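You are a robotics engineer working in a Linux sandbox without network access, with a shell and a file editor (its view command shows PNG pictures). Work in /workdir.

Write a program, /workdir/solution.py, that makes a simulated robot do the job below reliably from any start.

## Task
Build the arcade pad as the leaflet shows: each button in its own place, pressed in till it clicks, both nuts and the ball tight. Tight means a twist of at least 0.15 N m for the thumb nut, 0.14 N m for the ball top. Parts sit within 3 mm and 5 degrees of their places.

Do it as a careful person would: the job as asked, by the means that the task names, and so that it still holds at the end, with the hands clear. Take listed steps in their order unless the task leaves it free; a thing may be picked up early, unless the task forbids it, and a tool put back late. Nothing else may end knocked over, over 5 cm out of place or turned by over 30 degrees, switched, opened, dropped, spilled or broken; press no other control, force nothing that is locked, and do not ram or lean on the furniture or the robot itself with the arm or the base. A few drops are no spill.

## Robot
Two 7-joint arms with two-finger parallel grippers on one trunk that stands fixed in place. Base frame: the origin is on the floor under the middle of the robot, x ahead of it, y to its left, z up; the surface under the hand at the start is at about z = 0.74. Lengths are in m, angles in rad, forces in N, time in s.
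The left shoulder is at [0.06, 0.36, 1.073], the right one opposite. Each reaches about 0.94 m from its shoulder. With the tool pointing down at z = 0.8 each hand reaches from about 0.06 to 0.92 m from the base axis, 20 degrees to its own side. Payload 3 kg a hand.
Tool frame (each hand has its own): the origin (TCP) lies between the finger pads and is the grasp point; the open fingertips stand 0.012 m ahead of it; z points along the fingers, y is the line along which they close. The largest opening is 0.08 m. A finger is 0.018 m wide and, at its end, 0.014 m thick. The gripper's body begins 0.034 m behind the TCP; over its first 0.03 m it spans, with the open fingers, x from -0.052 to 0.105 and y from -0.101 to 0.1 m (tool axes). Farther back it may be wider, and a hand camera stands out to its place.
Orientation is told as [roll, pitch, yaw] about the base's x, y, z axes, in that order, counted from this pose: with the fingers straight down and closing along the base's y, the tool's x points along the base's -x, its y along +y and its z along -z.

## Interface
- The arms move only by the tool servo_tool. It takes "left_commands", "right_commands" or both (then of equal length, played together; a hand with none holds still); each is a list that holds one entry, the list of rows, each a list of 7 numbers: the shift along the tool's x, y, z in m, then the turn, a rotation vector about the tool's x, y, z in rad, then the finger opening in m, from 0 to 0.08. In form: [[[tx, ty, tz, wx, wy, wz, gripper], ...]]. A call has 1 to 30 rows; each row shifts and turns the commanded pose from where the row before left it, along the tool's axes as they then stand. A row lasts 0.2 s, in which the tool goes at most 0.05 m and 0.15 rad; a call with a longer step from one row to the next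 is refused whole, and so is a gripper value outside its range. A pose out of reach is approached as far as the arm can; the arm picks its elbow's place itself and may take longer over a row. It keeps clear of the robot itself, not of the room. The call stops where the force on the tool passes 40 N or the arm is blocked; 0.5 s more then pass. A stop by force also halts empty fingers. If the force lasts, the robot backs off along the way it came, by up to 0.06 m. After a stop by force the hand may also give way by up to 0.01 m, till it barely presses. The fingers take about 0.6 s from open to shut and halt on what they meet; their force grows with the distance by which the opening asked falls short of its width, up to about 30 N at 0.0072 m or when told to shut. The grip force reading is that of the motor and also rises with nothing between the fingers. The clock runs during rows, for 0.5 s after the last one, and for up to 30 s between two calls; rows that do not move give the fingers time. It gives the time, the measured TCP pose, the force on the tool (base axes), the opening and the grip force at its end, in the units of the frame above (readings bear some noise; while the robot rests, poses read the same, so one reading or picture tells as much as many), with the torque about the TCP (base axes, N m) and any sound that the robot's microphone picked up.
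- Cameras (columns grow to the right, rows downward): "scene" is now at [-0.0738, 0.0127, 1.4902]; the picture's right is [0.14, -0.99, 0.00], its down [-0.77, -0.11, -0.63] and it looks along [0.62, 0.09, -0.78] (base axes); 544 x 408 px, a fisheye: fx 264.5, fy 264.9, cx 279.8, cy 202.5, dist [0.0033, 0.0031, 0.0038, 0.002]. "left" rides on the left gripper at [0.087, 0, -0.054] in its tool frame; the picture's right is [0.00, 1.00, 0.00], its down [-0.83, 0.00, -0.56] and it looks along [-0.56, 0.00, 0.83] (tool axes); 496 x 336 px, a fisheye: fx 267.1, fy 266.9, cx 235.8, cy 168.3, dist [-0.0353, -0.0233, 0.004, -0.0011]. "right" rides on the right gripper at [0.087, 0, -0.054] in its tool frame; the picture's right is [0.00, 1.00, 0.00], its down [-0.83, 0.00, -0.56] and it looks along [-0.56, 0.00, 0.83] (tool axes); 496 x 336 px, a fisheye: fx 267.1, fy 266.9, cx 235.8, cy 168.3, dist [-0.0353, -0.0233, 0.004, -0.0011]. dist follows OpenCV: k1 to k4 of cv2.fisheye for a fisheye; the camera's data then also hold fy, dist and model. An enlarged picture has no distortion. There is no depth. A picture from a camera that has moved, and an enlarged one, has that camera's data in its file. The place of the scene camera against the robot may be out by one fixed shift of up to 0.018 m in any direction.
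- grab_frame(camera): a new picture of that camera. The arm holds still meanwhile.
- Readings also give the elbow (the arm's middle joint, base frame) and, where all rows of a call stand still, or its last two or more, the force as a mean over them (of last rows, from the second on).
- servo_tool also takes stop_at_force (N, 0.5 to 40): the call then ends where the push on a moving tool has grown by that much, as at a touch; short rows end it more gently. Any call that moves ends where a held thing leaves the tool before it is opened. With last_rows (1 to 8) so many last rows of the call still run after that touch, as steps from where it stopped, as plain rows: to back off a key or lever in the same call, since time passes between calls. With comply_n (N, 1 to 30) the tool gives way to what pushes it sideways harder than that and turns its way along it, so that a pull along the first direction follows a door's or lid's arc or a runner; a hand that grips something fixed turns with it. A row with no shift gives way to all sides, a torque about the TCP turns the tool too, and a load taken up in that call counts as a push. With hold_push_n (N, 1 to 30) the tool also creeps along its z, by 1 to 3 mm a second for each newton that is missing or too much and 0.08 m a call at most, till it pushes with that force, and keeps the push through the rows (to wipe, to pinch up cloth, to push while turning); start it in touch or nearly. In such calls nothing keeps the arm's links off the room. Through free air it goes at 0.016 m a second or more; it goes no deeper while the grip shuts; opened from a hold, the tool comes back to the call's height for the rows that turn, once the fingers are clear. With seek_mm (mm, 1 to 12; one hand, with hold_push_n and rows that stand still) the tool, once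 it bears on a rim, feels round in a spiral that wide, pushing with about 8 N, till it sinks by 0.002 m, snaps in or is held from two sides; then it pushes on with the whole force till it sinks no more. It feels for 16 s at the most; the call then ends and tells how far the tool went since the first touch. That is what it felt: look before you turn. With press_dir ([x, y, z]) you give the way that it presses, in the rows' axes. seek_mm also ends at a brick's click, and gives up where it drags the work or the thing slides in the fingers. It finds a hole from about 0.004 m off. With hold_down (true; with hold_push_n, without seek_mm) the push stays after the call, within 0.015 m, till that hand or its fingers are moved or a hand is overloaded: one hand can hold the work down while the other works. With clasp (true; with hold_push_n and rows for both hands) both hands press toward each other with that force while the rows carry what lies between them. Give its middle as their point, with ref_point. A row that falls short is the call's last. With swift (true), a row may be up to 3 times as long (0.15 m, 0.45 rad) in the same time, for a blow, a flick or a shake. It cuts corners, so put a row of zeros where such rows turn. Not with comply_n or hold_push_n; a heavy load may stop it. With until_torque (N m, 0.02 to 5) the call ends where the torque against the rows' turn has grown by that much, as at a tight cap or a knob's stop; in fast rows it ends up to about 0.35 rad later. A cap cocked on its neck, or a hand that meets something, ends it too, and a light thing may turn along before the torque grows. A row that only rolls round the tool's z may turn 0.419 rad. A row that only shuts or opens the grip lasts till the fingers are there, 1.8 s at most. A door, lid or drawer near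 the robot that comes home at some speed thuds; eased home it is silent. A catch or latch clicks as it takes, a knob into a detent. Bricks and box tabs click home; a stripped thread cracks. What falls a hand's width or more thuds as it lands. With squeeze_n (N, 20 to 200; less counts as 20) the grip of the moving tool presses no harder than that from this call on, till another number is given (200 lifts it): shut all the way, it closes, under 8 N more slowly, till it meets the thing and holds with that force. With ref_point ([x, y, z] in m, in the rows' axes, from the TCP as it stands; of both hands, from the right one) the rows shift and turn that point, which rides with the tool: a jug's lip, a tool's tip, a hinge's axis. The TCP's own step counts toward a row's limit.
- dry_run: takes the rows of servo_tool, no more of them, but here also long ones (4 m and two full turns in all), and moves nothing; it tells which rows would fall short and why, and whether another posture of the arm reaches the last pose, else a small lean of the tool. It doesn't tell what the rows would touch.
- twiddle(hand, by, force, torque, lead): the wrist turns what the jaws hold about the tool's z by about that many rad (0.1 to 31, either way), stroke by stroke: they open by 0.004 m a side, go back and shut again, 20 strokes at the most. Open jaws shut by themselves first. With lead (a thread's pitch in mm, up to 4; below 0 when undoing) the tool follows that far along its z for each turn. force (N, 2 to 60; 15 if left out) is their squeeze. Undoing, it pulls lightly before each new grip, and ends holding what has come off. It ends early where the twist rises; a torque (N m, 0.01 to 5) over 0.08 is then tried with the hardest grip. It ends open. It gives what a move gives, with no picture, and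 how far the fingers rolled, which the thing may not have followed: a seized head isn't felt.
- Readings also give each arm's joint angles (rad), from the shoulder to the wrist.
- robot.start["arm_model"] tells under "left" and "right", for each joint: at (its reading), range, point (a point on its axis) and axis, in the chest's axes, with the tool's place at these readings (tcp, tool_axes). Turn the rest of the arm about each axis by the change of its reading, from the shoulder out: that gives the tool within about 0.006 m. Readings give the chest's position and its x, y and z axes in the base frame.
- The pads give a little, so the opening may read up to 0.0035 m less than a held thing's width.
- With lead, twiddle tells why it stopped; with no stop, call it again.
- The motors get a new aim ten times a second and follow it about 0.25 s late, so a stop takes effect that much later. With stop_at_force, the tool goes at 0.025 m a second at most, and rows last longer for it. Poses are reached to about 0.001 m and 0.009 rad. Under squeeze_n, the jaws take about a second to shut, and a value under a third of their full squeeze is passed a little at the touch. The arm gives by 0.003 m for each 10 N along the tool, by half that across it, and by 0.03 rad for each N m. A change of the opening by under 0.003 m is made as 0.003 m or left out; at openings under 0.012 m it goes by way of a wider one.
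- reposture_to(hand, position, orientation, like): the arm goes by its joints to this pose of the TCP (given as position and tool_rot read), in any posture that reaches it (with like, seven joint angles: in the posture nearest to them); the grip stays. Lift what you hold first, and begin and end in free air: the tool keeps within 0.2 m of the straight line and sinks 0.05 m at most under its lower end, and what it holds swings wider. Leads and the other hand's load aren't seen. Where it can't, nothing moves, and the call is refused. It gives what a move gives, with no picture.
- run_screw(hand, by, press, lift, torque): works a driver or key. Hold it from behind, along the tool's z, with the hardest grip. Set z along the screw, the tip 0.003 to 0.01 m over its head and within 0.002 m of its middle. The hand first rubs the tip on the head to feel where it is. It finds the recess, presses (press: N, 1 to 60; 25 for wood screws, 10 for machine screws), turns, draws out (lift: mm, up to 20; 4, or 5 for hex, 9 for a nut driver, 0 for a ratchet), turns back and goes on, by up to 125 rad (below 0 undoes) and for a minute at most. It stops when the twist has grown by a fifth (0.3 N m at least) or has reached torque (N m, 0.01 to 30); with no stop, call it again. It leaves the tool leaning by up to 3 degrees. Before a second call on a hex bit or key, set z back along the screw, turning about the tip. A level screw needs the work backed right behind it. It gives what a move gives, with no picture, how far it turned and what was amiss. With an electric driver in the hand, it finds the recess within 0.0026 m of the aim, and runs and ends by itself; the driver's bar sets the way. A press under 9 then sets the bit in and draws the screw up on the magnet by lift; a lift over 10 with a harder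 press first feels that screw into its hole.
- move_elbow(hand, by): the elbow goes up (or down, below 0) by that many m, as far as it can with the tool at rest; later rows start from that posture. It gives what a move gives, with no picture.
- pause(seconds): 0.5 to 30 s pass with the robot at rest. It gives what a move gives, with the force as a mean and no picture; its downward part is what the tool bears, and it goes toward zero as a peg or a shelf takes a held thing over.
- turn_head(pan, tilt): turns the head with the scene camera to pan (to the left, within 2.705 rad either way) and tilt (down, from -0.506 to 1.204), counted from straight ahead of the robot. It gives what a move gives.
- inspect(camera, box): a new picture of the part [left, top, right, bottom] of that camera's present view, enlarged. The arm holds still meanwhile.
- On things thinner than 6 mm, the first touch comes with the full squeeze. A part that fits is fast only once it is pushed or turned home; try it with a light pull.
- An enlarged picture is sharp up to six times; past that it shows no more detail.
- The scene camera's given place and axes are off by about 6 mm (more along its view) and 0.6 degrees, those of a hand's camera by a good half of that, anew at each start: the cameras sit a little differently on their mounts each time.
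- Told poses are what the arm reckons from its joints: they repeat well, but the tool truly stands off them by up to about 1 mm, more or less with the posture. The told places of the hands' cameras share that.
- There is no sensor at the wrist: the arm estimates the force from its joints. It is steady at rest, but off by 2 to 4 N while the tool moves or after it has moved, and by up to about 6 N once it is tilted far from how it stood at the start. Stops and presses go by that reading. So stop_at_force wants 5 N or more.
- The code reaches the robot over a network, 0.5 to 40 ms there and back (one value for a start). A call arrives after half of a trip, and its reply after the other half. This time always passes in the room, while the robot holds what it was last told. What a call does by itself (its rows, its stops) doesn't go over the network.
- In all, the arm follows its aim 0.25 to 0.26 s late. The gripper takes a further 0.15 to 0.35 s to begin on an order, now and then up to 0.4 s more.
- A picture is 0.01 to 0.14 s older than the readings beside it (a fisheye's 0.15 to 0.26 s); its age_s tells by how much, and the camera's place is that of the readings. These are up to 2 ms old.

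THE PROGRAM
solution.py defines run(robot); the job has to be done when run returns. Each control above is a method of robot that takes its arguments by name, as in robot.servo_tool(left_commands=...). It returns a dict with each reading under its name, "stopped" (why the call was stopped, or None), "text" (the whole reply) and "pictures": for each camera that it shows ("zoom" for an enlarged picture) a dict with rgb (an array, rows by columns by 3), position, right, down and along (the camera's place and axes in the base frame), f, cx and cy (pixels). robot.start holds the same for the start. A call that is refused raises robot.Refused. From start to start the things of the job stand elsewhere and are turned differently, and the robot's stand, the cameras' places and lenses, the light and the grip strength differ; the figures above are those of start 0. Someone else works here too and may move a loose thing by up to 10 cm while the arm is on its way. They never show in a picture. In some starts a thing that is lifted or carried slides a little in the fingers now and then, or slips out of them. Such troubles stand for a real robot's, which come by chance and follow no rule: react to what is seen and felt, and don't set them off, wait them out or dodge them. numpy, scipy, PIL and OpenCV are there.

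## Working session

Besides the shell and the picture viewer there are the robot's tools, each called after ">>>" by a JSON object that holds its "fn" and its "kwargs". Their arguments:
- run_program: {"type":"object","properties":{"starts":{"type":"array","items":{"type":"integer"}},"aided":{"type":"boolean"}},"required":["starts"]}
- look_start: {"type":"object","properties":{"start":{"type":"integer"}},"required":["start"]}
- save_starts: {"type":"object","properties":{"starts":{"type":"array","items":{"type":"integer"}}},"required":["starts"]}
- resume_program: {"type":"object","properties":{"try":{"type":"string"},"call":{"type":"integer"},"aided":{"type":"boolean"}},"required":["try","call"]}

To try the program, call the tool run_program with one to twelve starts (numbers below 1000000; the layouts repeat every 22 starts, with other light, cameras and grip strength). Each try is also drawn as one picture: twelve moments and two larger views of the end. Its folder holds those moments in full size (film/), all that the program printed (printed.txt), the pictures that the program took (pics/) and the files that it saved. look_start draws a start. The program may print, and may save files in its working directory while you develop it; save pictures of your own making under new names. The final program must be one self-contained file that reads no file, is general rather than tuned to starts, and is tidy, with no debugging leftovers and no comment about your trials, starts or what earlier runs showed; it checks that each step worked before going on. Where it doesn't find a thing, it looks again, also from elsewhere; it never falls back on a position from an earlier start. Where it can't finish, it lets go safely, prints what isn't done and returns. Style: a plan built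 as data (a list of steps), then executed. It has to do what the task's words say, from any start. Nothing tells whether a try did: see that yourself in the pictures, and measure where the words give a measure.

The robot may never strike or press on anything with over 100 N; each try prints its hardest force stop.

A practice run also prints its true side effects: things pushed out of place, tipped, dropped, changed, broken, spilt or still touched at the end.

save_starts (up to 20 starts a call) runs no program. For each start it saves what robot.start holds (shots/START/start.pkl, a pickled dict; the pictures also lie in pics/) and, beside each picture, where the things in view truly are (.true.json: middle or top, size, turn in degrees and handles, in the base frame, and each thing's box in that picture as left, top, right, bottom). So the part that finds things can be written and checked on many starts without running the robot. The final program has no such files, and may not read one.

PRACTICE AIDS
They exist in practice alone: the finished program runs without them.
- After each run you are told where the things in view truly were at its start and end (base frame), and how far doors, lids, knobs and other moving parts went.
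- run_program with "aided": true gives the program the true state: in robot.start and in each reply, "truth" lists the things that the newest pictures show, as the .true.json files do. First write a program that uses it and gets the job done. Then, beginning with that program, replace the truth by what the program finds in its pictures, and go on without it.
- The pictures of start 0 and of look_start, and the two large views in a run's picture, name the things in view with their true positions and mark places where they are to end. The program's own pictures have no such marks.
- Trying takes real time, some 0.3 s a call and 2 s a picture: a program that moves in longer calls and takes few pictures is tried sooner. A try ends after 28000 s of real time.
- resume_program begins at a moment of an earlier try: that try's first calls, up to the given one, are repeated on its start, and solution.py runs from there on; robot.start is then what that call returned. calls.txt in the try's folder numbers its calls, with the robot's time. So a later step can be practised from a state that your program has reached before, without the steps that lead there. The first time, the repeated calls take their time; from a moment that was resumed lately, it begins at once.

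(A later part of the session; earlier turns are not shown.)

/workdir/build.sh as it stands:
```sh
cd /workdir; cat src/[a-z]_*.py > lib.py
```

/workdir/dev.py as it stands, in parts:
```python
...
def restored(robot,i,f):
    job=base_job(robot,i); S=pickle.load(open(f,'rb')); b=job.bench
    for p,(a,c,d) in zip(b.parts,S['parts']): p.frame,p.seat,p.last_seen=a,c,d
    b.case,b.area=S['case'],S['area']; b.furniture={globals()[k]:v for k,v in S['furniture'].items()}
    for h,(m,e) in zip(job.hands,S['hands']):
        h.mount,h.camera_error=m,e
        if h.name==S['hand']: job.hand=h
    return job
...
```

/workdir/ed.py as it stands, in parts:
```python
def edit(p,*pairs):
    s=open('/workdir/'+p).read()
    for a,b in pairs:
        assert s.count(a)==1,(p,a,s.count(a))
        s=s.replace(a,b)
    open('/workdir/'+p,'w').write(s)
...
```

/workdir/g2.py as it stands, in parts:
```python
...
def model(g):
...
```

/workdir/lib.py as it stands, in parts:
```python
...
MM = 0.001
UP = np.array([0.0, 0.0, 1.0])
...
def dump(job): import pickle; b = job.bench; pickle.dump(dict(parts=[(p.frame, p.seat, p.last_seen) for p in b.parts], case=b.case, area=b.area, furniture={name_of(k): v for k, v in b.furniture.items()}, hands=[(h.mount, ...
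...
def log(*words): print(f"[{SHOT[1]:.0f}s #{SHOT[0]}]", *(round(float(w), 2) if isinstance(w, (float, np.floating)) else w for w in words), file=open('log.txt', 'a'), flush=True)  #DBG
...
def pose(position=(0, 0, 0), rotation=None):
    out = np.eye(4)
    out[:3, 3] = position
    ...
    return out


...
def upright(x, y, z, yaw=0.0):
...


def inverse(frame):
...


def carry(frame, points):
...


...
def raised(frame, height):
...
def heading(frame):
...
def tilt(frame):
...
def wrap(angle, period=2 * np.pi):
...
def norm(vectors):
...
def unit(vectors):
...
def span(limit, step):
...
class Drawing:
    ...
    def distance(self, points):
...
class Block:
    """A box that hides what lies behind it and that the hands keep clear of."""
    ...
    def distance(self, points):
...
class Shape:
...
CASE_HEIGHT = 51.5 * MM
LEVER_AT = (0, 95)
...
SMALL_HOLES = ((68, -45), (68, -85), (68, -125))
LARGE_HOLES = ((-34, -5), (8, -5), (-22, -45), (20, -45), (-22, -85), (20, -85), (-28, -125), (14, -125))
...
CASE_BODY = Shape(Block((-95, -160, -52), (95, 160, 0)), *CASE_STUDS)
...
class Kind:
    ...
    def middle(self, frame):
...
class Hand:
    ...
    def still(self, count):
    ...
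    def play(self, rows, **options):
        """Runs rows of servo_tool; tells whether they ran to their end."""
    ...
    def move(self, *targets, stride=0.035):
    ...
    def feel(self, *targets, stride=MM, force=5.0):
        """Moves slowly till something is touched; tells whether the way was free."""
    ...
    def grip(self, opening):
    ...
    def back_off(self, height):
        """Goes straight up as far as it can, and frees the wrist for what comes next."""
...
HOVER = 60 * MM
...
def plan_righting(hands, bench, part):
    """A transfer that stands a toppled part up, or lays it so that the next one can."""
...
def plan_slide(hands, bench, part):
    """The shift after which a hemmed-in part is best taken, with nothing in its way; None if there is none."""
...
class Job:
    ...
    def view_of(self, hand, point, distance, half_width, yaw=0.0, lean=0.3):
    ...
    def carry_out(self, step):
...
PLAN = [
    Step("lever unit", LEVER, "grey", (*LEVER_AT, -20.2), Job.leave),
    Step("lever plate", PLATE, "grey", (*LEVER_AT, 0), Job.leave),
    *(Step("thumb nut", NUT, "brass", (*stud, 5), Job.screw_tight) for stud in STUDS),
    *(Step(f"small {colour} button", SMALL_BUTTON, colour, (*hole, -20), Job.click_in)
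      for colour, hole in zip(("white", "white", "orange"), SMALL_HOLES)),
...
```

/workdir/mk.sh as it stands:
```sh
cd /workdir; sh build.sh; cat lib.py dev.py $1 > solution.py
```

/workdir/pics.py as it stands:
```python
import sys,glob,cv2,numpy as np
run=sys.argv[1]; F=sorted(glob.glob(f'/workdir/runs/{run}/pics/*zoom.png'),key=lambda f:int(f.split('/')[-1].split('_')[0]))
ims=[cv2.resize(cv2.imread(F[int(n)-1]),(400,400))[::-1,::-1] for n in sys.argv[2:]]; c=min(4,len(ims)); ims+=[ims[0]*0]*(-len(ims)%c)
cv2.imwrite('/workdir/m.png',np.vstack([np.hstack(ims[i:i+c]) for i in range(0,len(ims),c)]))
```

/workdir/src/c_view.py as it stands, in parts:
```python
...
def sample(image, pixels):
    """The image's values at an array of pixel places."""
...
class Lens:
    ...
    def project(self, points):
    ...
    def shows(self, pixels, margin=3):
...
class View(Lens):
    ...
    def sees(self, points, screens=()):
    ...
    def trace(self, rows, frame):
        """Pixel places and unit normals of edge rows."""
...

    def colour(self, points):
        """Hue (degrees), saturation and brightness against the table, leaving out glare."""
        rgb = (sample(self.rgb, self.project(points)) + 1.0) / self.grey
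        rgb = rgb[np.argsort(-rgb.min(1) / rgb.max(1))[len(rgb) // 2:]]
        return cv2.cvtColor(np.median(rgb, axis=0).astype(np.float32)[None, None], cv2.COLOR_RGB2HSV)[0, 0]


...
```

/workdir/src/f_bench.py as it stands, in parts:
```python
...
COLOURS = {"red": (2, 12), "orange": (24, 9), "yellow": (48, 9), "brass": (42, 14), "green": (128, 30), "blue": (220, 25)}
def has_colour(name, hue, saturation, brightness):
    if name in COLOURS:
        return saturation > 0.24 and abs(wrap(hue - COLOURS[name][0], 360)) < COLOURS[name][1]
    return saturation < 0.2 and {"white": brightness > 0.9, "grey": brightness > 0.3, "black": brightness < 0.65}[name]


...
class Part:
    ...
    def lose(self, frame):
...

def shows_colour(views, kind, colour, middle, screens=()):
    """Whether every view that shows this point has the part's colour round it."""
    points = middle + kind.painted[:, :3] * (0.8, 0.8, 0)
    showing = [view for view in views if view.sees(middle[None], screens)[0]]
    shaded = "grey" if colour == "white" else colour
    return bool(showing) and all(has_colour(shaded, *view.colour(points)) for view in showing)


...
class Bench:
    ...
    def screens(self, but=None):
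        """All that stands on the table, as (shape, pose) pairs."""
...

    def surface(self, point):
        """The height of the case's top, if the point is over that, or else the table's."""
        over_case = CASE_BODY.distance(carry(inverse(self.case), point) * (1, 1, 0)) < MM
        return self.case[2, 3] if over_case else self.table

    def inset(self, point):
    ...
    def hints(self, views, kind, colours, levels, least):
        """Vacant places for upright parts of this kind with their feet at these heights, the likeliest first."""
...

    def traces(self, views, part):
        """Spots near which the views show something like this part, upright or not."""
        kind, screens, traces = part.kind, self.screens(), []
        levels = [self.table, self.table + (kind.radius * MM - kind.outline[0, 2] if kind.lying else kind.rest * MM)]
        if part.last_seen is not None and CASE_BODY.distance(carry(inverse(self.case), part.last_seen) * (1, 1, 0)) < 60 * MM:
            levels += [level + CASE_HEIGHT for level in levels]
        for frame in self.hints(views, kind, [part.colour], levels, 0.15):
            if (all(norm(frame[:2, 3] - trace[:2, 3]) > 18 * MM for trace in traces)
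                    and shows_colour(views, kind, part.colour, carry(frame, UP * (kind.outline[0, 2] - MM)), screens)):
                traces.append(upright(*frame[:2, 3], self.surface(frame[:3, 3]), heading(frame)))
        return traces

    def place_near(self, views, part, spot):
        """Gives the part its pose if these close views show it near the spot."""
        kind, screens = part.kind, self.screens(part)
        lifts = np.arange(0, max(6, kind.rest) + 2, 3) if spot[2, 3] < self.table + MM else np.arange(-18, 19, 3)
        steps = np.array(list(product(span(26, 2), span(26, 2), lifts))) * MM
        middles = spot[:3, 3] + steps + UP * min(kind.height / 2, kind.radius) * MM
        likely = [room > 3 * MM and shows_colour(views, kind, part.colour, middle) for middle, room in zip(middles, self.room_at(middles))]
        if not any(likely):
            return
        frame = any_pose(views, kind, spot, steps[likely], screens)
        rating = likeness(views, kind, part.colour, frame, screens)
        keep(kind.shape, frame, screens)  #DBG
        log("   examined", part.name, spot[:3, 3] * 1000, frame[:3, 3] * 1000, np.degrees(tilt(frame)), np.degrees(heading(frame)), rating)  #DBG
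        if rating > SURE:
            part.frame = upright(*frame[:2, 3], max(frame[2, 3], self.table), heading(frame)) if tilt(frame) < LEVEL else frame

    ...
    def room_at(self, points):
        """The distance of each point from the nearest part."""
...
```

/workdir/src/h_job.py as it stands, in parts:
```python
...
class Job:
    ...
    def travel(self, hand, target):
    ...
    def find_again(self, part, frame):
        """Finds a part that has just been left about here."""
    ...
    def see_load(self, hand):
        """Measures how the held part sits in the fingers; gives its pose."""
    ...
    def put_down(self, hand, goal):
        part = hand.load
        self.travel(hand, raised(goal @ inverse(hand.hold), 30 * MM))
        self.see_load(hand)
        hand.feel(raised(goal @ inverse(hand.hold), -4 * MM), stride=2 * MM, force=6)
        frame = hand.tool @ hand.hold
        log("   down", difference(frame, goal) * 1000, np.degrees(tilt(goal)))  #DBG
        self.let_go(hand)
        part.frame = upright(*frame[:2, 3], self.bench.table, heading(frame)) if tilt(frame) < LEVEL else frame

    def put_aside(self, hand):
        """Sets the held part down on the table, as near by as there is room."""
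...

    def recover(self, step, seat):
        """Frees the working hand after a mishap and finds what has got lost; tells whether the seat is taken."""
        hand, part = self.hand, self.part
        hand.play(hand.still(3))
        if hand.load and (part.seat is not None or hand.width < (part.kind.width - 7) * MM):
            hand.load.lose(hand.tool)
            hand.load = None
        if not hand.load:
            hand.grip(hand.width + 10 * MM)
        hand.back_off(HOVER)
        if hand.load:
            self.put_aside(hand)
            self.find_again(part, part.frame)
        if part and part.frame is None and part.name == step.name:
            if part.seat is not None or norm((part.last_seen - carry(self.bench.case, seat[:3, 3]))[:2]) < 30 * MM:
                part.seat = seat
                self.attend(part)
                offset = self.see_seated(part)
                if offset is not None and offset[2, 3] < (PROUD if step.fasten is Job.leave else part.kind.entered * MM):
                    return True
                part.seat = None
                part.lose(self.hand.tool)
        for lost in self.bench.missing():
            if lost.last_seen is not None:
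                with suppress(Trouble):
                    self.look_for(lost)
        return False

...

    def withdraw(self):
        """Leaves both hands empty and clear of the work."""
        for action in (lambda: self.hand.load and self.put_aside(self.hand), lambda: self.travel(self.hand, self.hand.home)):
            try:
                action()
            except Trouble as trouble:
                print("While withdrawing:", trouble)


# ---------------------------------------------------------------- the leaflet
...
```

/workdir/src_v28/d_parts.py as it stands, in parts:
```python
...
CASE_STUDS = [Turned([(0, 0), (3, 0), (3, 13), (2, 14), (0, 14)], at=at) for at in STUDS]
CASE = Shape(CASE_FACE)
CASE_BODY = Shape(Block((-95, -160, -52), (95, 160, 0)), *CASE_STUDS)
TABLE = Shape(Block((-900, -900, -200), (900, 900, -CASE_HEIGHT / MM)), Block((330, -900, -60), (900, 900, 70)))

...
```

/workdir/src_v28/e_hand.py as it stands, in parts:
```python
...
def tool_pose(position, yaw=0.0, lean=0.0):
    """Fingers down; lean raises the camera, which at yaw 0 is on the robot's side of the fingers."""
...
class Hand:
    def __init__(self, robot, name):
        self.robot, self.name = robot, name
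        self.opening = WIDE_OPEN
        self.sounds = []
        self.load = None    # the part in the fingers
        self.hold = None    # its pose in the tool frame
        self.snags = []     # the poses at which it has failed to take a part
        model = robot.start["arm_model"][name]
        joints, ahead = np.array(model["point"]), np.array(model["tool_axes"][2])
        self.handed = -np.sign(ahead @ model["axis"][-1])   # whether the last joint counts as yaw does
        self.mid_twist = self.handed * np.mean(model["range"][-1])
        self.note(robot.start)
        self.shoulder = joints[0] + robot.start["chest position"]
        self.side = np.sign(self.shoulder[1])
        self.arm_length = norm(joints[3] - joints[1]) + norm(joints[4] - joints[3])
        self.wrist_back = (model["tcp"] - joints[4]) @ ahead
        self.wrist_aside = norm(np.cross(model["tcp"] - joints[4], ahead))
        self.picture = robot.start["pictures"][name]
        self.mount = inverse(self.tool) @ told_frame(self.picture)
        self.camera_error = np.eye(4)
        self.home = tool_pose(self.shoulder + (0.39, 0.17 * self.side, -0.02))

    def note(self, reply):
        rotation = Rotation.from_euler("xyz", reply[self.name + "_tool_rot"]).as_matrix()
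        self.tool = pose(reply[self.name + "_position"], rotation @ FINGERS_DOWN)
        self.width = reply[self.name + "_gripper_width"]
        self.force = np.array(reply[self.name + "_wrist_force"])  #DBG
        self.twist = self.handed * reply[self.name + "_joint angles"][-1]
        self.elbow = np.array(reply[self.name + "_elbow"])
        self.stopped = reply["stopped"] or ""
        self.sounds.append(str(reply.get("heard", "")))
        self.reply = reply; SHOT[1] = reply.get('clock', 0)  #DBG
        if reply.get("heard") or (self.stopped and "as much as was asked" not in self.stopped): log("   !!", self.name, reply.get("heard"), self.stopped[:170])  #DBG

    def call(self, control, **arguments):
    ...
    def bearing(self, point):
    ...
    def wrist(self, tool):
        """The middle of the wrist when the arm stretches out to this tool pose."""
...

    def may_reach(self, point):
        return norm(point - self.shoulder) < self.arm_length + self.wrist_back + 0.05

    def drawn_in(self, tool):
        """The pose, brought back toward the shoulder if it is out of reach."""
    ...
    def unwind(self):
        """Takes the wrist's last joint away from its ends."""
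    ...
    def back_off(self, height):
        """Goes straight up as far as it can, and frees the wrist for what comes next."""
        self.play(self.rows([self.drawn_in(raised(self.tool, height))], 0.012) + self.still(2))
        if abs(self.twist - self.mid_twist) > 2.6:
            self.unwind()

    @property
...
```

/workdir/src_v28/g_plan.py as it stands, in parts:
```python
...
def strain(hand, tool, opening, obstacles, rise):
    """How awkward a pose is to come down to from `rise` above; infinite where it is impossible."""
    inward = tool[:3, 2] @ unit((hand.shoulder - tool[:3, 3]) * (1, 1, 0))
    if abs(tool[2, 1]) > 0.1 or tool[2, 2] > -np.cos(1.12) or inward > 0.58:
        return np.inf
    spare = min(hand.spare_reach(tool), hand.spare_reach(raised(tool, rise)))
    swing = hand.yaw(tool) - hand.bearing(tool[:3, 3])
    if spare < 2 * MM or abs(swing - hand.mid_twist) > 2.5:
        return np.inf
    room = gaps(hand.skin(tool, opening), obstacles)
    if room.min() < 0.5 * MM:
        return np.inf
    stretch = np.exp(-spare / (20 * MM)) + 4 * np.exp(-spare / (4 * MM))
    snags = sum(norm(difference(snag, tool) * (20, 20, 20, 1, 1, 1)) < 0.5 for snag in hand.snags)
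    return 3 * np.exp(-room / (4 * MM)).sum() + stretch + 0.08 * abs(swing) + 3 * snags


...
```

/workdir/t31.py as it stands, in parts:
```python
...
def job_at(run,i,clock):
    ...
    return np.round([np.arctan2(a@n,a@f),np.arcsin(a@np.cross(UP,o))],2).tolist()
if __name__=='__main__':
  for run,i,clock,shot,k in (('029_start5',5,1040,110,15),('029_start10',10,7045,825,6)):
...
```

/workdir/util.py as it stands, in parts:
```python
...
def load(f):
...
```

```bash
cd /workdir && cat > /tmp/p1.py <<'E'
from ed import *
edit('src/e_hand.py',
('''        self.arm_length = norm(joints[3] - joints[1]) + norm(joints[4] - joints[3])
''','''        self.limbs = norm(joints[3] - joints[1]), norm(joints[4] - joints[3])
        self.arm_length = sum(self.limbs)
        self.kink = np.arccos(abs(unit(joints[4] - joints[3]) @ model["axis"][4]))
        self.first_angles = self.angles
'''),
('''        self.twist = self.handed * reply[self.name + "_joint angles"][-1]
''','''        self.angles = list(reply[self.name + "_joint angles"])
        self.twist = self.handed * self.angles[-1]
'''),
('''    def may_reach(self, point):
''','''    def wrist_bend(self, tool):
        """The angle by which the fingers point down from the line of the forearm, with the elbow up."""
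        (upper, fore), reach = self.limbs, self.wrist(tool) - self.shoulder
        corner = np.arccos(min(1, (reach @ reach + fore ** 2 - upper ** 2) / (2 * norm(reach) * fore)))
        slope = self.kink + corner - np.arcsin(unit(reach)[2])
        return np.arctan2(-tool[2, 2], tool[:3, 2] @ unit(reach * (1, 1, 0))) - slope

    def may_reach(self, point):
'''),
('''        if abs(self.twist - self.mid_twist) > 2.6:
            self.unwind()
''','''        if abs(self.angles[4]) > 2:
            place = self.drawn_in(tool_pose(self.tool[:3, 3] + UP * 0.15))[:3, 3]
            self.call("reposture_to", hand=self.name, position=place.tolist(),
                      orientation=[0, 0, float(self.bearing(place))], like=self.first_angles)
            log("   reposture", self.angles, self.tool[:3, 3] - place)  #DBG
        if abs(self.twist - self.mid_twist) > 2.6:
            self.unwind()
'''))
edit('src/g_plan.py',
('''    if spare < 2 * MM or abs(swing - hand.mid_twist) > 2.5:
        return np.inf
''','''    bend = min(hand.wrist_bend(tool), hand.wrist_bend(raised(tool, rise)))
    if spare < 2 * MM or abs(swing - hand.mid_twist) > 2.5 or bend < -0.4:
        return np.inf
'''),
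('''    stretch = np.exp(-spare / (20 * MM)) + 4 * np.exp(-spare / (4 * MM))
''','''    stretch = np.exp(-spare / (20 * MM)) + 4 * np.exp(-spare / (4 * MM)) + 8 * max(0, -bend)
'''))
edit('src/f_bench.py',
('''        return saturation > 0.24 and abs(wrap(hue - COLOURS[name][0], 360)) < COLOURS[name][1]
    return saturation < 0.2 and {"white": brightness > 0.9, "grey": brightness > 0.3, "black": brightness < 0.65}[name]
''','''        return (saturation > 0.24) & (abs(wrap(hue - COLOURS[name][0], 360)) < COLOURS[name][1])
    return (saturation < 0.2) & {"white": brightness > 0.9, "grey": brightness > 0.3, "black": brightness < 0.65}[name]
'''),
('''    """Whether every view that shows this point has the part's colour round it."""
    points = middle + kind.painted[:, :3] * (0.8, 0.8, 0)
    showing = [view for view in views if view.sees(middle[None], screens)[0]]
    shaded = "grey" if colour == "white" else colour
    return bool(showing) and all(has_colour(shaded, *view.colour(points)) for view in showing)
''','''    """Whether every view that shows the place round this point has the part's colour there."""
    points = middle + kind.painted[::3, :3] * (0.8, 0.8, 0)
    shown = [(view, points[view.sees(points, screens)]) for view in views]
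    shaded = "grey" if colour == "white" else colour
    verdicts = [has_colour(shaded, *view.colour(seen)) for view, seen in shown if len(seen) > len(points) / 2]
    return bool(verdicts) and all(verdicts)
'''),
('''    def traces(self, views, part):
''','''    def patches(self, view, part):
        """Places at which the view shows about as much of the part's colour as the part has, and nothing else is known."""
        kind, grain = part.kind, 1.5 * MM
        grid = np.dstack(np.meshgrid(*(at + span(0.5, grain) for at in view.eye[:2]), self.table + MM))
        grid[CASE_BODY.distance(carry(inverse(self.case), grid) * (1, 1, 0)) < MM, 2] += CASE_HEIGHT
        pixels = view.project(grid)
        coloured = has_colour(part.colour, *np.moveaxis(view.tints(pixels), -1, 0)) & view.shows(pixels)
        coloured[coloured] = view.sees(grid[coloured], self.screens())
        count, labels = cv2.connectedComponents(cv2.erode(coloured.astype(np.uint8), np.ones((3, 3), np.uint8)))
        sizes = np.bincount(labels.ravel(), minlength=count) * grain ** 2 / (2 * kind.radius * max(kind.height, kind.radius) * MM ** 2)
        feet = [grid[labels == label].mean(0) for label in np.flatnonzero((0.15 < sizes) & (sizes < 3))]
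        return [foot + (view.eye - foot) / (view.eye - foot)[2] * min(kind.radius, kind.height / 2) * MM for foot in feet]

    def traces(self, views, part):
'''),
('''        for frame in self.hints(views, kind, [part.colour], levels, 0.15):
            if (all(norm(frame[:2, 3] - trace[:2, 3]) > 18 * MM for trace in traces)
                    and shows_colour(views, kind, part.colour, carry(frame, UP * (kind.outline[0, 2] - MM)), screens)):
                traces.append(upright(*frame[:2, 3], self.surface(frame[:3, 3]), heading(frame)))
        return traces
''','''        frames = [raised(frame, kind.outline[0, 2] - MM) for frame in self.hints(views, kind, [part.colour], levels, 0.15)]
        if part.colour in COLOURS:
            frames = [pose(place) for view in views for place in self.patches(view, part)] + frames
        for frame in frames:
            if (all(norm(frame[:2, 3] - trace[:2, 3]) > 18 * MM for trace in traces)
                    and shows_colour(views, kind, part.colour, frame[:3, 3], screens)):
                traces.append(upright(*frame[:2, 3], self.surface(frame[:3, 3]), heading(frame)))
        return traces
'''))
edit('src/c_view.py',
('''    def colour(self, points):
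        """Hue (degrees), saturation and brightness against the table, leaving out glare."""
''','''    def tints(self, pixels):
        """Hue (degrees), saturation and brightness against the table, for rows and columns of pixel places."""
        return cv2.cvtColor(((sample(self.rgb, pixels) + 1.0) / self.grey).astype(np.float32), cv2.COLOR_RGB2HSV)

    def colour(self, points):
        """The one tint that these points have, leaving out glare."""
'''))
E
PYTHONPATH=. python3 /tmp/p1.py; sh build.sh
cat > t32.py <<'E'
from t31 import *
import time
def tr(run,i,clock,k,shots,last=None):
    J=job_at(run,i,clock); B=J.bench; p=B.parts[k]; p.frame=None
    if last is not None: p.last_seen=np.array(last)
    V=[view_of(run,n)[0] for n in shots]; t=time.time()
    if p.colour in COLOURS: print('  patches',[[(x[:2]*1000).round().tolist() for x in B.patches(v,p)] for v in V],round(time.time()-t,1))
    print(run,p.name,[(x[:2,3]*1000).round().tolist() for x in B.traces(V,p)][:6],round(time.time()-t,1))
    return J,V,p
if __name__=='__main__':
    tr('029_start2',2,970,16,(97,98))
    tr('029_start3',3,2262,16,(243,244))
    tr('029_start7',7,1475,15,(176,177))
E
python3 t32.py; sed -n '/===== shaft sleeve/,/===== dust/p' runs/029_start7/log.txt | cut -c1-150 | head -8;  sed -n '/===== shaft sleeve/,/===== dust/p' runs/029_start3/log.txt | grep -a "traces\|examined\|slid" | cut -c1-150 | head -20
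```

```text
029_start2 dust washer [[724.0, 361.0], [486.0, 373.0], [465.0, 367.0], [486.0, 340.0], [465.0, 399.0], [465.0, 333.0]] 0.4
029_start3 dust washer [[814.0, 480.0], [489.0, 351.0], [489.0, 397.0], [489.0, 315.0], [939.0, 219.0], [465.0, 385.0]] 0.3
  patches [[[617.0, -29.0], [558.0, 99.0]], [[637.0, -101.0], [677.0, -64.0], [628.0, -28.0], [667.0, -27.0], [559.0, 98.0]]] 0.5
029_start7 shaft sleeve [[617.0, -29.0], [558.0, 99.0], [637.0, -101.0], [699.0, 172.0], [519.0, -264.0]] 1.2
[1475s #175] ===== shaft sleeve
[1494s #177]    traces shaft sleeve [[699.0, 172.0, 740.0], [519.0, -264.0, 740.0], [562.0, 85.0, 740.0], [558.0, 112.0, 740.0]] [0.5  0.04 0.74]
[1513s #179]    elbow [0.34 0.41 1.24] [0.32 0.35 1.27] 0.06
[1514s #180]    examined shaft sleeve [698.59 172.45 739.82] [707.3  179.3  743.76] 39.05 -111.79 0.32
[1542s #183]    examined shaft sleeve [ 518.59 -264.05  739.82] [ 511.99 -282.47  748.89] 27.7 122.05 0.31
[1554s #183]    elbow [ 0.08 -0.26  1.38] [ 0.05 -0.32  1.4 ] 0.03
[1567s #184]    elbow [0.29 0.29 1.29] [0.26 0.23 1.3 ] 0.02
[1595s #190]    traces shaft sleeve [[558.0, 117.0, 740.0], [562.0, 82.0, 740.0], [717.0, 153.0, 740.0], [784.0, -246.0, 740.0]] [0.5  0.04 0.74]
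[1205s #121]    traces shaft sleeve [[721.0, 127.0, 790.0], [687.0, 124.0, 790.0], [873.0, 243.0, 739.0], [777.0, 76.0, 790.0], [855.0, 223.0, 739.0],
[1224s #124]    examined shaft sleeve [721.36 127.26 790.45] [714.32  98.35 786.7 ] 27.96 124.42 0.36
[1251s #127]    examined shaft sleeve [686.86 124.26 790.45] [707.55 101.4  774.49] 43.62 64.46 0.35
[1276s #130]    examined shaft sleeve [872.86 242.76 738.95] [850.74 217.67 745.94] 89.79 48.51 0.95
[1310s #130]    slid [850.74 217.67 745.94] [-16.73  14.79   0.  ]
[1327s #133]    examined shaft sleeve [846.6  246.69 738.95] [842.48 226.09 746.21] 89.67 48.51 0.92
[1364s #133]    slid [842.48 226.09 746.21] [-5.16 84.24  0.  ]
[1394s #138]    traces shaft sleeve [[942.0, 117.0, 739.0], [928.0, 130.0, 739.0], [877.0, 273.0, 739.0], [858.0, 253.0, 739.0], [693.0, 49.0, 790.0]]
[1408s #141]    examined shaft sleeve [941.86 116.76 738.95] [951.19  98.66 755.35] 103.92 -103.17 0.0
[1424s #144]    examined shaft sleeve [928.36 130.26 738.95] [950.3   99.46 755.48] 96.39 -95.16 0.0
[1443s #147]    examined shaft sleeve [877.36 272.76 738.95] [854.3  249.5  746.21] 89.83 45.34 0.94
[1478s #147]    slid [854.3  249.5  746.21] [-77.34  76.43   0.  ]
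[1511s #152]    traces shaft sleeve [[786.0, 93.0, 790.0], [942.0, 117.0, 739.0], [723.0, 127.0, 790.0], [684.0, 126.0, 790.0], [705.0, 93.0, 790.0], 
[1528s #155]    examined shaft sleeve [785.86  92.76 790.45] [773.72  55.96 777.13] 54.4 75.71 0.46
[1549s #158]    examined shaft sleeve [941.86 116.76 738.95] [945.89 106.07 750.41] 43.48 -1.93 0.0
[1570s #161]    examined shaft sleeve [722.86 127.26 790.45] [712.9   89.37 780.19] 65.42 80.2 0.34
[1597s #165]    traces shaft sleeve [[937.0, 111.0, 739.0], [778.0, 81.0, 790.0], [727.0, 30.0, 790.0], [730.0, 7.0, 790.0], [669.0, 22.0, 790.0], [68
[1611s #168]    examined shaft sleeve [937.36 110.76 738.95] [958.96 134.45 745.3 ] 75.87 -100.92 0.0
[1631s #171]    examined shaft sleeve [778.36  80.76 790.45] [771.85  75.45 778.63] 56.64 0.44 0.0
[1656s #174]    examined shaft sleeve [727.36  29.76 790.45] [728.22  41.29 789.  ] 28.42 -10.0 0.41
```

```bash
cd /workdir && cat > /tmp/p2.py <<'E'
from ed import *
edit('src/f_bench.py',
('''        return [foot + (view.eye - foot) / (view.eye - foot)[2] * min(kind.radius, kind.height / 2) * MM for foot in feet]
''','''        holes = carry(self.case, [(x * MM, y * MM, 0) for x, y in (LEVER_AT, *SMALL_HOLES, *LARGE_HOLES)])
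        return [foot + (view.eye - foot) / (view.eye - foot)[2] * min(kind.radius, kind.height / 2) * MM
                for foot in feet if norm(holes - foot).min() > 15 * MM]
'''))
edit('src/h_job.py',
('''        self.see_load(hand)
        hand.feel(raised(goal @ inverse(hand.hold), -4 * MM)''','''        with suppress(Trouble):
            self.see_load(hand)
        hand.feel(raised(goal @ inverse(hand.hold), -4 * MM)'''),
('''    def recover(self, step, seat):
        """Frees the working hand after a mishap and finds what has got lost; tells whether the seat is taken."""
        hand, part = self.hand, self.part
        hand.play(hand.still(3))
        if hand.load and (part.seat is not None or hand.width < (part.kind.width - 7) * MM):
            hand.load.lose(hand.tool)
            hand.load = None
        if not hand.load:
            hand.grip(hand.width + 10 * MM)
        hand.back_off(HOVER)
        if hand.load:
            self.put_aside(hand)
            self.find_again(part, part.frame)
''','''    def free_hand(self):
        """Takes the working hand up out of a mishap and sets down what it still holds."""
        hand, part = self.hand, self.hand.load
        hand.play(hand.still(3))
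        if part and (part.seat is not None or hand.width < (part.kind.width - 7) * MM):
            part.lose(hand.tool)
            hand.load = None
        if not hand.load:
            hand.grip(hand.width + 10 * MM)
        hand.back_off(HOVER)
        if hand.load:
            self.put_aside(hand)

    def recover(self, step, seat):
        """Frees the working hand and finds what has got lost; tells whether the seat is taken."""
        part, held = self.part, self.hand.load
        self.free_hand()
        if held and held.frame is not None:
            self.find_again(held, held.frame)
'''),
('''    def withdraw(self):
        """Leaves both hands empty and clear of the work."""
        for action in (lambda: self.hand.load and self.put_aside(self.hand), lambda: self.travel(self.hand, self.hand.home)):
            try:
                action()
            except Trouble as trouble:
                print("While withdrawing:", trouble)
''','''    def withdraw(self):
        """Leaves both hands empty and clear of the work."""
        for _ in range(3):
            try:
                self.free_hand()
                return self.travel(self.hand, self.hand.home)
            except Trouble as trouble:
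                print("While withdrawing:", trouble)
'''))
E
PYTHONPATH=. python3 /tmp/p2.py; sh build.sh; python3 t32.py; python3 t31.py | cut -c1-300; cat e11.py e12.py | head -40; grep -n "1040\.\|1039\.\|1041\." runs/029_start5/calls.txt; grep -n " 147[3-6]\." runs/029_start7/calls.txt; grep -n " 704[4-6]\." runs/029_start10/calls.txt
```

```text
029_start2 dust washer [[724.0, 361.0], [486.0, 373.0], [465.0, 367.0], [486.0, 340.0], [465.0, 399.0], [465.0, 333.0]] 0.4
029_start3 dust washer [[814.0, 480.0], [489.0, 351.0], [489.0, 397.0], [489.0, 315.0], [939.0, 219.0], [465.0, 385.0]] 0.3
  patches [[[558.0, 99.0]], [[559.0, 98.0]]] 0.5
029_start7 shaft sleeve [[558.0, 99.0], [699.0, 172.0], [519.0, -264.0]] 1.2
13.46 left [0.557 0.404 0.753] [ 0.002 -0.029 -1.   ] [0.645 0.456 0.754] [-0.029 -0.005 -1.   ] [0.28, -0.03] [0.51, -0.0] 1.6493884180929417 0.16262362567004818
[[0.42, -0.03], [0.44, -0.03], [0.47, -0.02], [0.5, -0.02], [0.53, -0.01], [0.55, -0.0]]
11.71 left [ 0.604 -0.055  0.762] [ 0.043 -0.    -0.999] [0.623 0.601 0.762] [-0.038 -0.016 -0.999] [0.62, 0.03] [0.57, -0.0] -3.141808722596343 0.40482385370207474
[[0.77, 0.03], [0.74, 0.04], [0.71, 0.04], [0.68, 0.04], [0.67, 0.04], [0.66, 0.04], [0.66, 0.04], [0.67, 0.04], [0.68, 0.03], [0.69, 0.03], [0.71, 0.02], [0.74, 0.01], [0.76, 0.0]]
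def go(job,steps):
    for step in steps:
        log('=====',step.name)
        try: job.carry_out(step)
        except Trouble as e:
            log('FAILED',e); job.withdraw()
    job.withdraw(); dump(job)
def run(robot):
    job=restored(robot,6,'/workdir/runs/025_start6/state_04496.pkl'); B=job.bench
    go(job,PLAN[17:]+PLAN[8:9])
def run(robot):
    job=restored(robot,6,'/workdir/runs/025_start6/state_04496.pkl'); B=job.bench
    old=Hand.note
    def note(self,r):
        old(self,r)
        if r.get('stopped'): log('STOP',r['text'][:600].replace('\n',' | '))
    Hand.note=note
    try: job.deliver(PLAN[17],pose(np.array(PLAN[17].place)*MM))
    except Trouble as e: log(e)
    p=robot.start['pictures'].get('scene') or robot.grab_frame(camera='scene')['pictures']['scene']
    c=Lens(p,told_frame(p)).project(np.array([.62,.33,.77]))
    robot.inspect(camera='scene',box=[int(c[0]-45),int(c[1]-45),int(c[0]+45),int(c[1]+45)])
    job.hand=job.hands[0]
    h=job.hands[0]; pt=np.array([.62,.3,.78]); h.move(raised(h.aimed_at(pt,.42,1.2,-.2),0)); h.look(pt,.13)
431:431 1039.5 s servo_tool
432:432 1040.7 s servo_tool
628:628 1473.7 s servo_tool
629:629 1475.4 s servo_tool
630:630 1475.4 s inspect
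631:631 1475.5 s inspect
2773:2773 7044.8 s servo_tool
2774:2774 7045.9 s servo_tool
```

```bash
cd /workdir && cat > e14.py <<'E'
def run(robot):
    job=Job(robot,PLAN); h=job.hands[1]; job.hand=h
    def T(p,a,yaw):
        a=unit(np.array(a)); 
        best=min((tool_pose(p,yaw,l) for l in span(1.3,.01)),key=lambda t:norm(t[:3,2]-a)); return best
    for k,(a,b) in enumerate(((T((.557,.401,.93),(-.021,.266,-.964),1.649),T((.596,.239,.93),(.869,-.196,-.454),-3.364)),
                (T((.606,.235,.93),(-.157,0,-.988),-3.141),T((.633,.388,.93),(.861,-.229,-.454),-3.401)))):
        h.move(a)
        try: h.move(b); log('ok',h.angles)
        except Trouble as e: log(e,h.angles)
        log(h.tool[:3,3]*1000)
        h.back_off(HOVER); log(h.tool[:3,3]*1000,h.angles,h.reply['text'][:300])
        h.move(h.home); log('home',h.angles,h.elbow)
E
sh mk.sh e14.py
```

```text
(no output)
```

>>> {"fn": "run_program", "kwargs": {"starts": [5]}}

```text
start 5: the program ran to its end; ended at 48 s after 11 calls; force stops 0; side effects: none; picture: runs/030_start5/film.png
truly, at the start (base frame, m): lever unit middle [0.542, 0.285, 0.774], turned -20.0 degrees; lever plate middle [0.711, 0.257, 0.756], turned -68.0 degrees; shaft sleeve middle [0.56, 0.383, 0.759], turned 138.0 degrees; dust washer middle [0.686, 0.368, 0.761], turned -90.0 degrees; thumb nut middle [0.502, 0.386, 0.748], turned 176.0 degrees; thumb nut middle [0.766, 0.475, 0.748], turned -126.0 degrees; ball top middle [0.891, 0.328, 0.756], turned 151.0 degrees; large red pushbutton middle [0.842, -0.013, 0.755], turned -22.0 degrees; large red pushbutton middle [0.733, -0.313, 0.755], turned -102.0 degrees; large yellow pushbutton middle [0.512, -0.069, 0.755], turned -113.0 degrees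; large yellow pushbutton middle [0.71, -0.223, 0.755], turned -36.0 degrees; large green pushbutton middle [0.844, -0.341, 0.755], turned 141.0 degrees; large green pushbutton middle [0.484, 0.047, 0.755], turned -50.0 degrees; large blue pushbutton middle [0.565, -0.341, 0.755], turned 171.0 degrees; large blue pushbutton middle [0.53, -0.194, 0.755], turned -53.0 degrees; small white pushbutton middle [0.65, -0.363, 0.755], turned 85.0 degrees
truly, at the end (base frame, m): lever unit middle [0.542, 0.285, 0.774], turned -20.0 degrees; lever plate middle [0.711, 0.257, 0.756], turned -68.0 degrees; shaft sleeve middle [0.56, 0.383, 0.759], turned 138.0 degrees; dust washer middle [0.686, 0.368, 0.761], turned -90.0 degrees; thumb nut middle [0.502, 0.386, 0.748], turned 176.0 degrees; thumb nut middle [0.766, 0.475, 0.748], turned -126.0 degrees; ball top middle [0.891, 0.328, 0.756], turned 151.0 degrees; large red pushbutton middle [0.842, -0.013, 0.755], turned -22.0 degrees; large red pushbutton middle [0.733, -0.313, 0.755], turned -102.0 degrees; large yellow pushbutton middle [0.512, -0.069, 0.755], turned -113.0 degrees; large yellow pushbutton middle [0.71, -0.223, 0.755], turned -36.0 degrees; large green pushbutton middle [0.844, -0.341, 0.755], turned 141.0 degrees; large green pushbutton middle [0.484, 0.047, 0.755], turned -50.0 degrees; large blue pushbutton middle [0.565, -0.341, 0.755], turned 171.0 degrees; large blue pushbutton middle [0.53, -0.194, 0.755], turned -53.0 degrees; small white pushbutton middle [0.65, -0.363, 0.755], turned 85.0 degrees
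```

```bash
cd /workdir && cut -c1-330 runs/030_start5/log.txt
```

```text
[17s #0] ok [-1.319, 0.955, 1.382, 2.484, -2.798, 0.698, -1.213]
[17s #0] [596.1 239.4 929.2]
[23s #0]    reposture [0.045, -0.033, 0.175, 1.929, 0.007, 1.246, -0.007] [ 0. -0.  0.]
[23s #0] [ 596.4  238.7 1139.4] [0.045, -0.033, 0.175, 1.929, 0.007, 1.246, -0.007] clock: 23.3
left_position: [0.5964, 0.2387, 1.1394]
left_tool_rot: [-0.002, 0.002, -0.224]
left_wrist_force: [0.5, 0.6, -0.2]
left_moment: [-0.34, -0.18, 0.0]
left_gripper_width: 0.08
left_grip_force: 0.1
left_joint angles: [0.045, -0.033, 0.175, 1.929, 0.007, 1.246, -0.007]
left_elbow: [0.1302, 0.3
[26s #0] home [-0.229, -0.353, -0.175, 2.489, -0.072, 1.004, -0.353] [0.03 0.37 1.4 ]
[38s #0] ok [-1.637, 1.426, 1.333, 2.311, -2.641, 0.422, -1.976]
[38s #0] [632.9 388.1 929.5]
[45s #0]    reposture [-0.148, 0.04, 0.101, 1.841, -0.002, 1.26, 0.005] [-0.  0.  0.]
[45s #0] [ 632.9  388.2 1139.9] [-0.148, 0.04, 0.101, 1.841, -0.002, 1.26, 0.005] clock: 45.0
left_position: [0.6329, 0.3882, 1.1399]
left_tool_rot: [-0.002, -0.002, 0.054]
left_wrist_force: [-0.5, 0.7, -0.4]
left_moment: [-0.1, -0.39, -0.16]
left_gripper_width: 0.08
left_grip_force: 0.0
left_joint angles: [-0.148, 0.04, 0.101, 1.841, -0.002, 1.26, 0.005]
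left_elbow: [0.155, 0.36
[48s #0] home [-0.23, -0.351, -0.173, 2.485, -0.072, 1.004, -0.354] [0.03 0.37 1.4 ]
```

```bash
cd /workdir && ls runs/029_start7/state_014* && cat > e15.py <<'E'
def run(robot):
    job=restored(robot,7,'/workdir/runs/029_start7/state_01475.pkl')
    for step in PLAN[15:16]:
        log('=====',step.name)
        try: job.carry_out(step)
        except Trouble as e: log('FAILED',e)
    job.withdraw(); dump(job)
ATTEMPTS=2
E
sh mk.sh e15.py
```

```text
runs/029_start7/state_01475.pkl
```

>>> {"fn": "resume_program", "kwargs": {"try": "029_start7", "call": 629}}

```text
start 7: the program ran to its end; ended at 2626 s after 532 calls; force stops 0; side effects: none; picture: runs/031_start7/film.png
truly, at the start (base frame, m): lever unit middle [0.534, 0.37, 0.774], turned -41.0 degrees; lever plate middle [0.617, 0.212, 0.756], turned -86.0 degrees; shaft sleeve middle [0.497, 0.039, 0.759], turned 99.0 degrees; dust washer middle [0.733, 0.354, 0.761], turned -100.0 degrees; thumb nut middle [0.671, 0.482, 0.748], turned -108.0 degrees; thumb nut middle [0.602, 0.357, 0.748], turned 150.0 degrees; ball top middle [0.72, 0.175, 0.756], turned -70.0 degrees; large red pushbutton middle [0.816, -0.287, 0.755], turned -39.0 degrees; large red pushbutton middle [0.522, -0.288, 0.755], turned -94.0 degrees; large yellow pushbutton middle [0.894, -0.187, 0.755], turned 19.0 degrees; large yellow pushbutton middle [0.66, -0.286, 0.755], turned 51.0 degrees; large green pushbutton middle [0.758, -0.254, 0.755], turned 88.0 degrees; large green pushbutton middle [0.748, -0.413, 0.755], turned -159.0 degrees; large blue pushbutton middle [0.584, -0.286, 0.755], turned -175.0 degrees; large blue pushbutton middle [0.671, -0.382, 0.755],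 turned -116.0 degrees; small white pushbutton middle [0.513, -0.222, 0.755], turned 123.0 degrees
truly, at the end (base frame, m): lever unit middle [0.666, 0.065, 0.806], turned -90.0 degrees; lever plate middle [0.665, 0.066, 0.794], turned -90.0 degrees; shaft sleeve middle [0.559, 0.098, 0.747], turned 7.0 degrees; dust washer middle [0.733, 0.354, 0.761], turned -100.0 degrees; thumb nut middle [0.712, 0.066, 0.805], turned -142.0 degrees; thumb nut middle [0.613, 0.347, 0.751], turned -135.0 degrees; ball top middle [0.72, 0.175, 0.756], turned -70.0 degrees; large red pushbutton middle [0.816, -0.287, 0.755], turned -39.0 degrees; large red pushbutton middle [0.522, -0.288, 0.755], turned -94.0 degrees; large yellow pushbutton middle [0.643, -0.074, 0.787], turned 29.0 degrees; large yellow pushbutton middle [0.66, -0.297, 0.756], turned 9.0 degrees; large green pushbutton middle [0.758, -0.254, 0.755], turned 88.0 degrees; large green pushbutton middle [0.748, -0.413, 0.755], turned -159.0 degrees; large blue pushbutton middle [0.584, -0.286, 0.755], turned -175.0 degrees; large blue pushbutton middle [0.671, -0.382, 0.755], turned -116.0 degrees; small white pushbutton middle [0.513, -0.222, 0.755], turned 123.0 degrees
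```

```bash
cd /workdir && grep -av "elbow\|short" runs/031_start7/log.txt | cut -c1-170 | head -16; python3 pics.py 031_start7 1 2 3 4 5
```

```text
[1475s #0] ===== shaft sleeve
[1494s #2]    traces shaft sleeve [[558.0, 98.0, 740.0], [699.0, 172.0, 740.0], [519.0, -264.0, 740.0], [561.0, 117.0, 740.0]] [0.5  0.04 0.74]
[1535s #8]    examined shaft sleeve [698.59 172.45 739.82] [728.02 156.71 750.34] 45.71 -176.9 0.3
[1564s #11]    examined shaft sleeve [ 518.59 -264.05  739.82] [ 514.25 -277.87  751.21] 30.43 171.03 0.36
[1589s #15]    traces shaft sleeve [[559.0, 99.0, 740.0], [853.0, 189.0, 740.0], [562.0, 79.0, 740.0]] [0.5  0.04 0.74]
[1634s #21]    examined shaft sleeve [853.09 188.95 739.82] [862.51 186.47 747.54] 84.73 98.52 0.0
[1677s #28]    traces shaft sleeve [[559.0, 98.0, 740.0], [558.0, 117.0, 740.0], [798.0, -270.0, 740.0], [784.0, -246.0, 740.0]] [0.5  0.04 0.74]
[1741s #37]    examined shaft sleeve [ 797.59 -270.05  739.82] [ 808.08 -278.25  748.93] 26.77 121.33 0.27
[1767s #41]    traces shaft sleeve [] [0.5  0.04 0.74]
[1795s #45]    traces shaft sleeve [[559.0, 98.0, 740.0], [562.0, 118.0, 740.0]] [0.5  0.04 0.74]
[1835s #51] TROUBLE the shaft sleeve is not to be seen
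[1855s #53]    traces shaft sleeve [[558.0, 99.0, 740.0], [519.0, -266.0, 740.0], [561.0, 117.0, 740.0], [693.0, 174.0, 740.0]] [0.5  0.04 0.74]
[1900s #59]    examined shaft sleeve [ 518.59 -265.55  739.82] [ 514.64 -278.49  749.75] 29.89 175.03 0.38
[1952s #66]    traces shaft sleeve [[559.0, 98.0, 740.0], [558.0, 117.0, 740.0], [784.0, -248.0, 740.0], [798.0, -270.0, 740.0]] [0.5  0.04 0.74]
[2017s #75]    examined shaft sleeve [ 784.09 -247.55  739.82] [ 809.36 -278.29  747.21] 32.23 96.52 0.22
[2043s #79]    traces shaft sleeve [[559.0, 99.0, 740.0], [853.0, 189.0, 740.0], [562.0, 79.0, 740.0]] [0.5  0.04 0.74]
```

View /workdir/m.png

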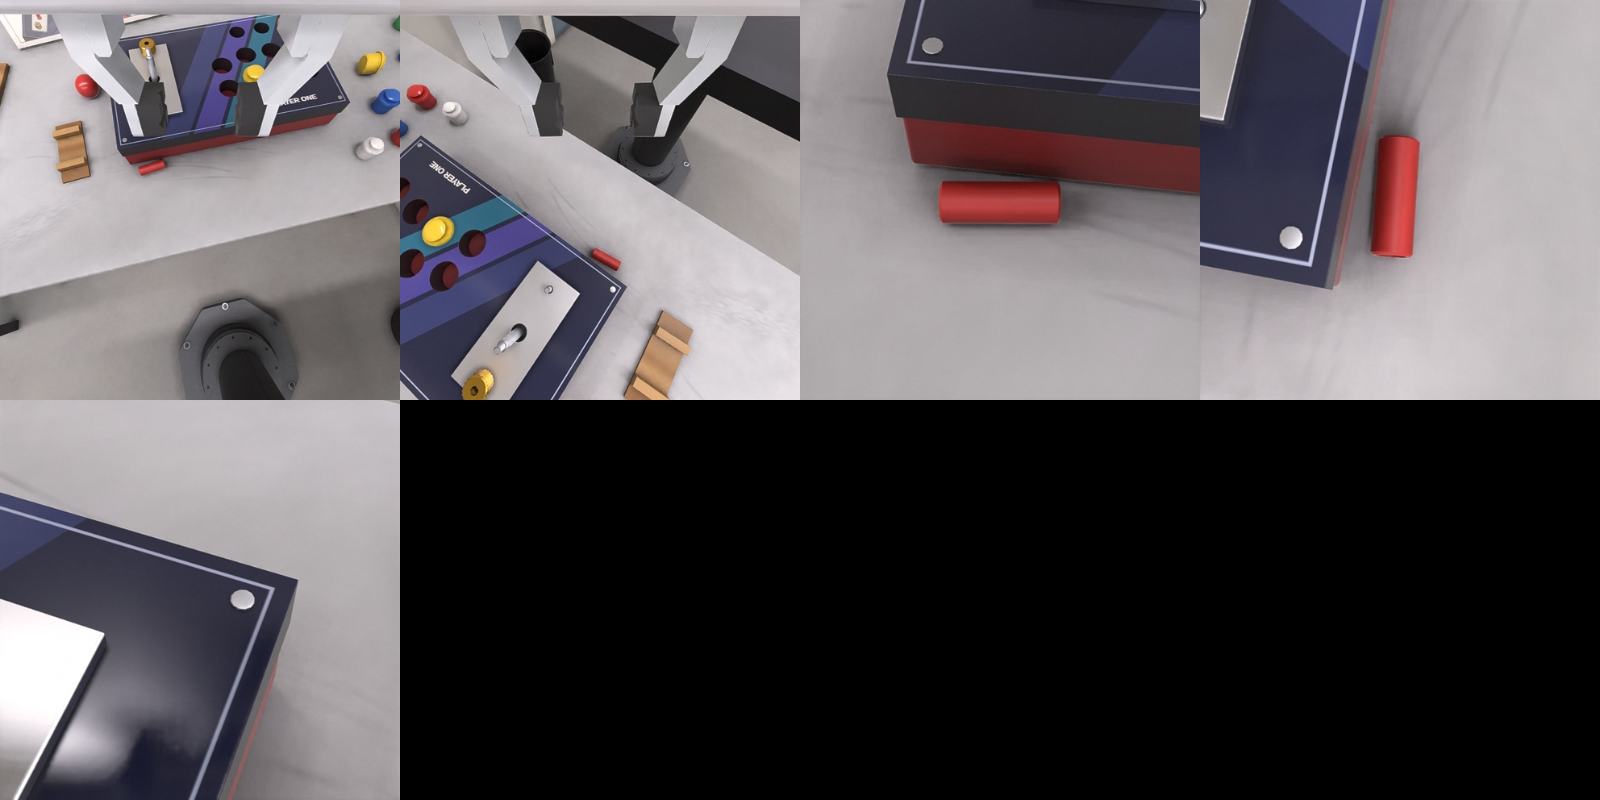

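```bash
cd /workdir && cat > /tmp/p3.py <<'E'
from ed import *
edit('src/d_parts.py',
('''CASE_BODY = Shape(Block((-95, -160, -52), (95, 160, 0)), *CASE_STUDS)
''','''CASE_BOX = Block((-95, -160, -52), (95, 160, 0))
CASE_BODY = Shape(CASE_BOX, *CASE_STUDS)
'''))
edit('src/f_bench.py',
('''def shows_colour(views, kind, colour, middle, screens=()):
    """Whether every view that shows the place round this point has the part's colour there."""
''','''def shows_colour(views, kind, colour, middle, screens):
    """Whether the part's colour is round this point in two views, or in the only one that shows the place."""
'''),
('''    return bool(verdicts) and all(verdicts)
''','''    return sum(verdicts) >= min(2, len(verdicts)) > 0
'''),
('''        likely = [room > 3 * MM and shows_colour(views, kind, part.colour, middle) for middle, room in zip(middles, self.room_at(middles))]
''','''        likely = [room > 3 * MM and shows_colour(views, kind, part.colour, middle, [(CASE_BOX, self.case)])
                  for middle, room in zip(middles, self.room_at(middles))]
'''),
('''        over_case = CASE_BODY.distance(carry(inverse(self.case), point) * (1, 1, 0)) < MM
        return self.case[2, 3] if over_case else self.table
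''','''        return self.table + CASE_HEIGHT * (self.beside_case(point) < MM)
'''),
('''    def surface(self, point):
''','''    def beside_case(self, point):
        """How far the point is from the case, as seen from above."""
        return CASE_BOX.distance(carry(inverse(self.case), point) * (1, 1, 0))

    def surface(self, point):
'''),
('''view.eye[:2]), self.table + MM))
        grid[CASE_BODY.distance(carry(inverse(self.case), grid) * (1, 1, 0)) < MM, 2] += CASE_HEIGHT
''','''view.eye[:2]), 0.0))
        grid[..., 2] = self.surface(grid) + MM
'''),
('''CASE_BODY.distance(carry(inverse(self.case), part.last_seen) * (1, 1, 0)) < 60 * MM''','''self.beside_case(part.last_seen) < 60 * MM'''))
E
PYTHONPATH=. python3 /tmp/p3.py; sh mk.sh e15.py; python3 t32.py; cat > t33.py <<'E'
from t31 import *
import time,resource
lib.keep=lambda *a:0
def ex(run,i,clock,k,shots,xy,state=None):
    J=job_at(state or run,i,clock); B=J.bench; p=B.parts[k]; p.frame=None; t=time.time()
    V=[view_of(run,n)[0] for n in shots]; B.place_near(V,p,upright(*xy,B.surface(np.array([*xy,0.]))))
    print(run,p.name,None if p.frame is None else ((p.frame[:3,3]*1000).round(1),round(np.degrees(tilt(p.frame)))),round(time.time()-t,1)); return J,p
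if __name__=='__main__':
    J,p=ex('031_start7',7,1475,15,(3,4,5),(.558,.098))
    print(plan_righting(J.hands,J.bench,p).effort,plan_slide(J.hands,J.bench,p))
E
python3 t33.py
```

```text
029_start2 dust washer [[724.0, 361.0], [486.0, 373.0], [465.0, 367.0], [486.0, 340.0], [465.0, 399.0], [465.0, 333.0]] 0.5
029_start3 dust washer [[814.0, 480.0], [489.0, 351.0], [489.0, 397.0], [489.0, 315.0], [939.0, 219.0], [465.0, 385.0]] 0.4
  patches [[[558.0, 99.0]], [[559.0, 98.0]]] 0.2
029_start7 shaft sleeve [[558.0, 99.0], [699.0, 172.0], [519.0, -264.0]] 0.7
031_start7 shaft sleeve (array([556.6, 117.2, 746. ]), 89) 7.0
inf [-0.044 -0.005  0.   ]
```

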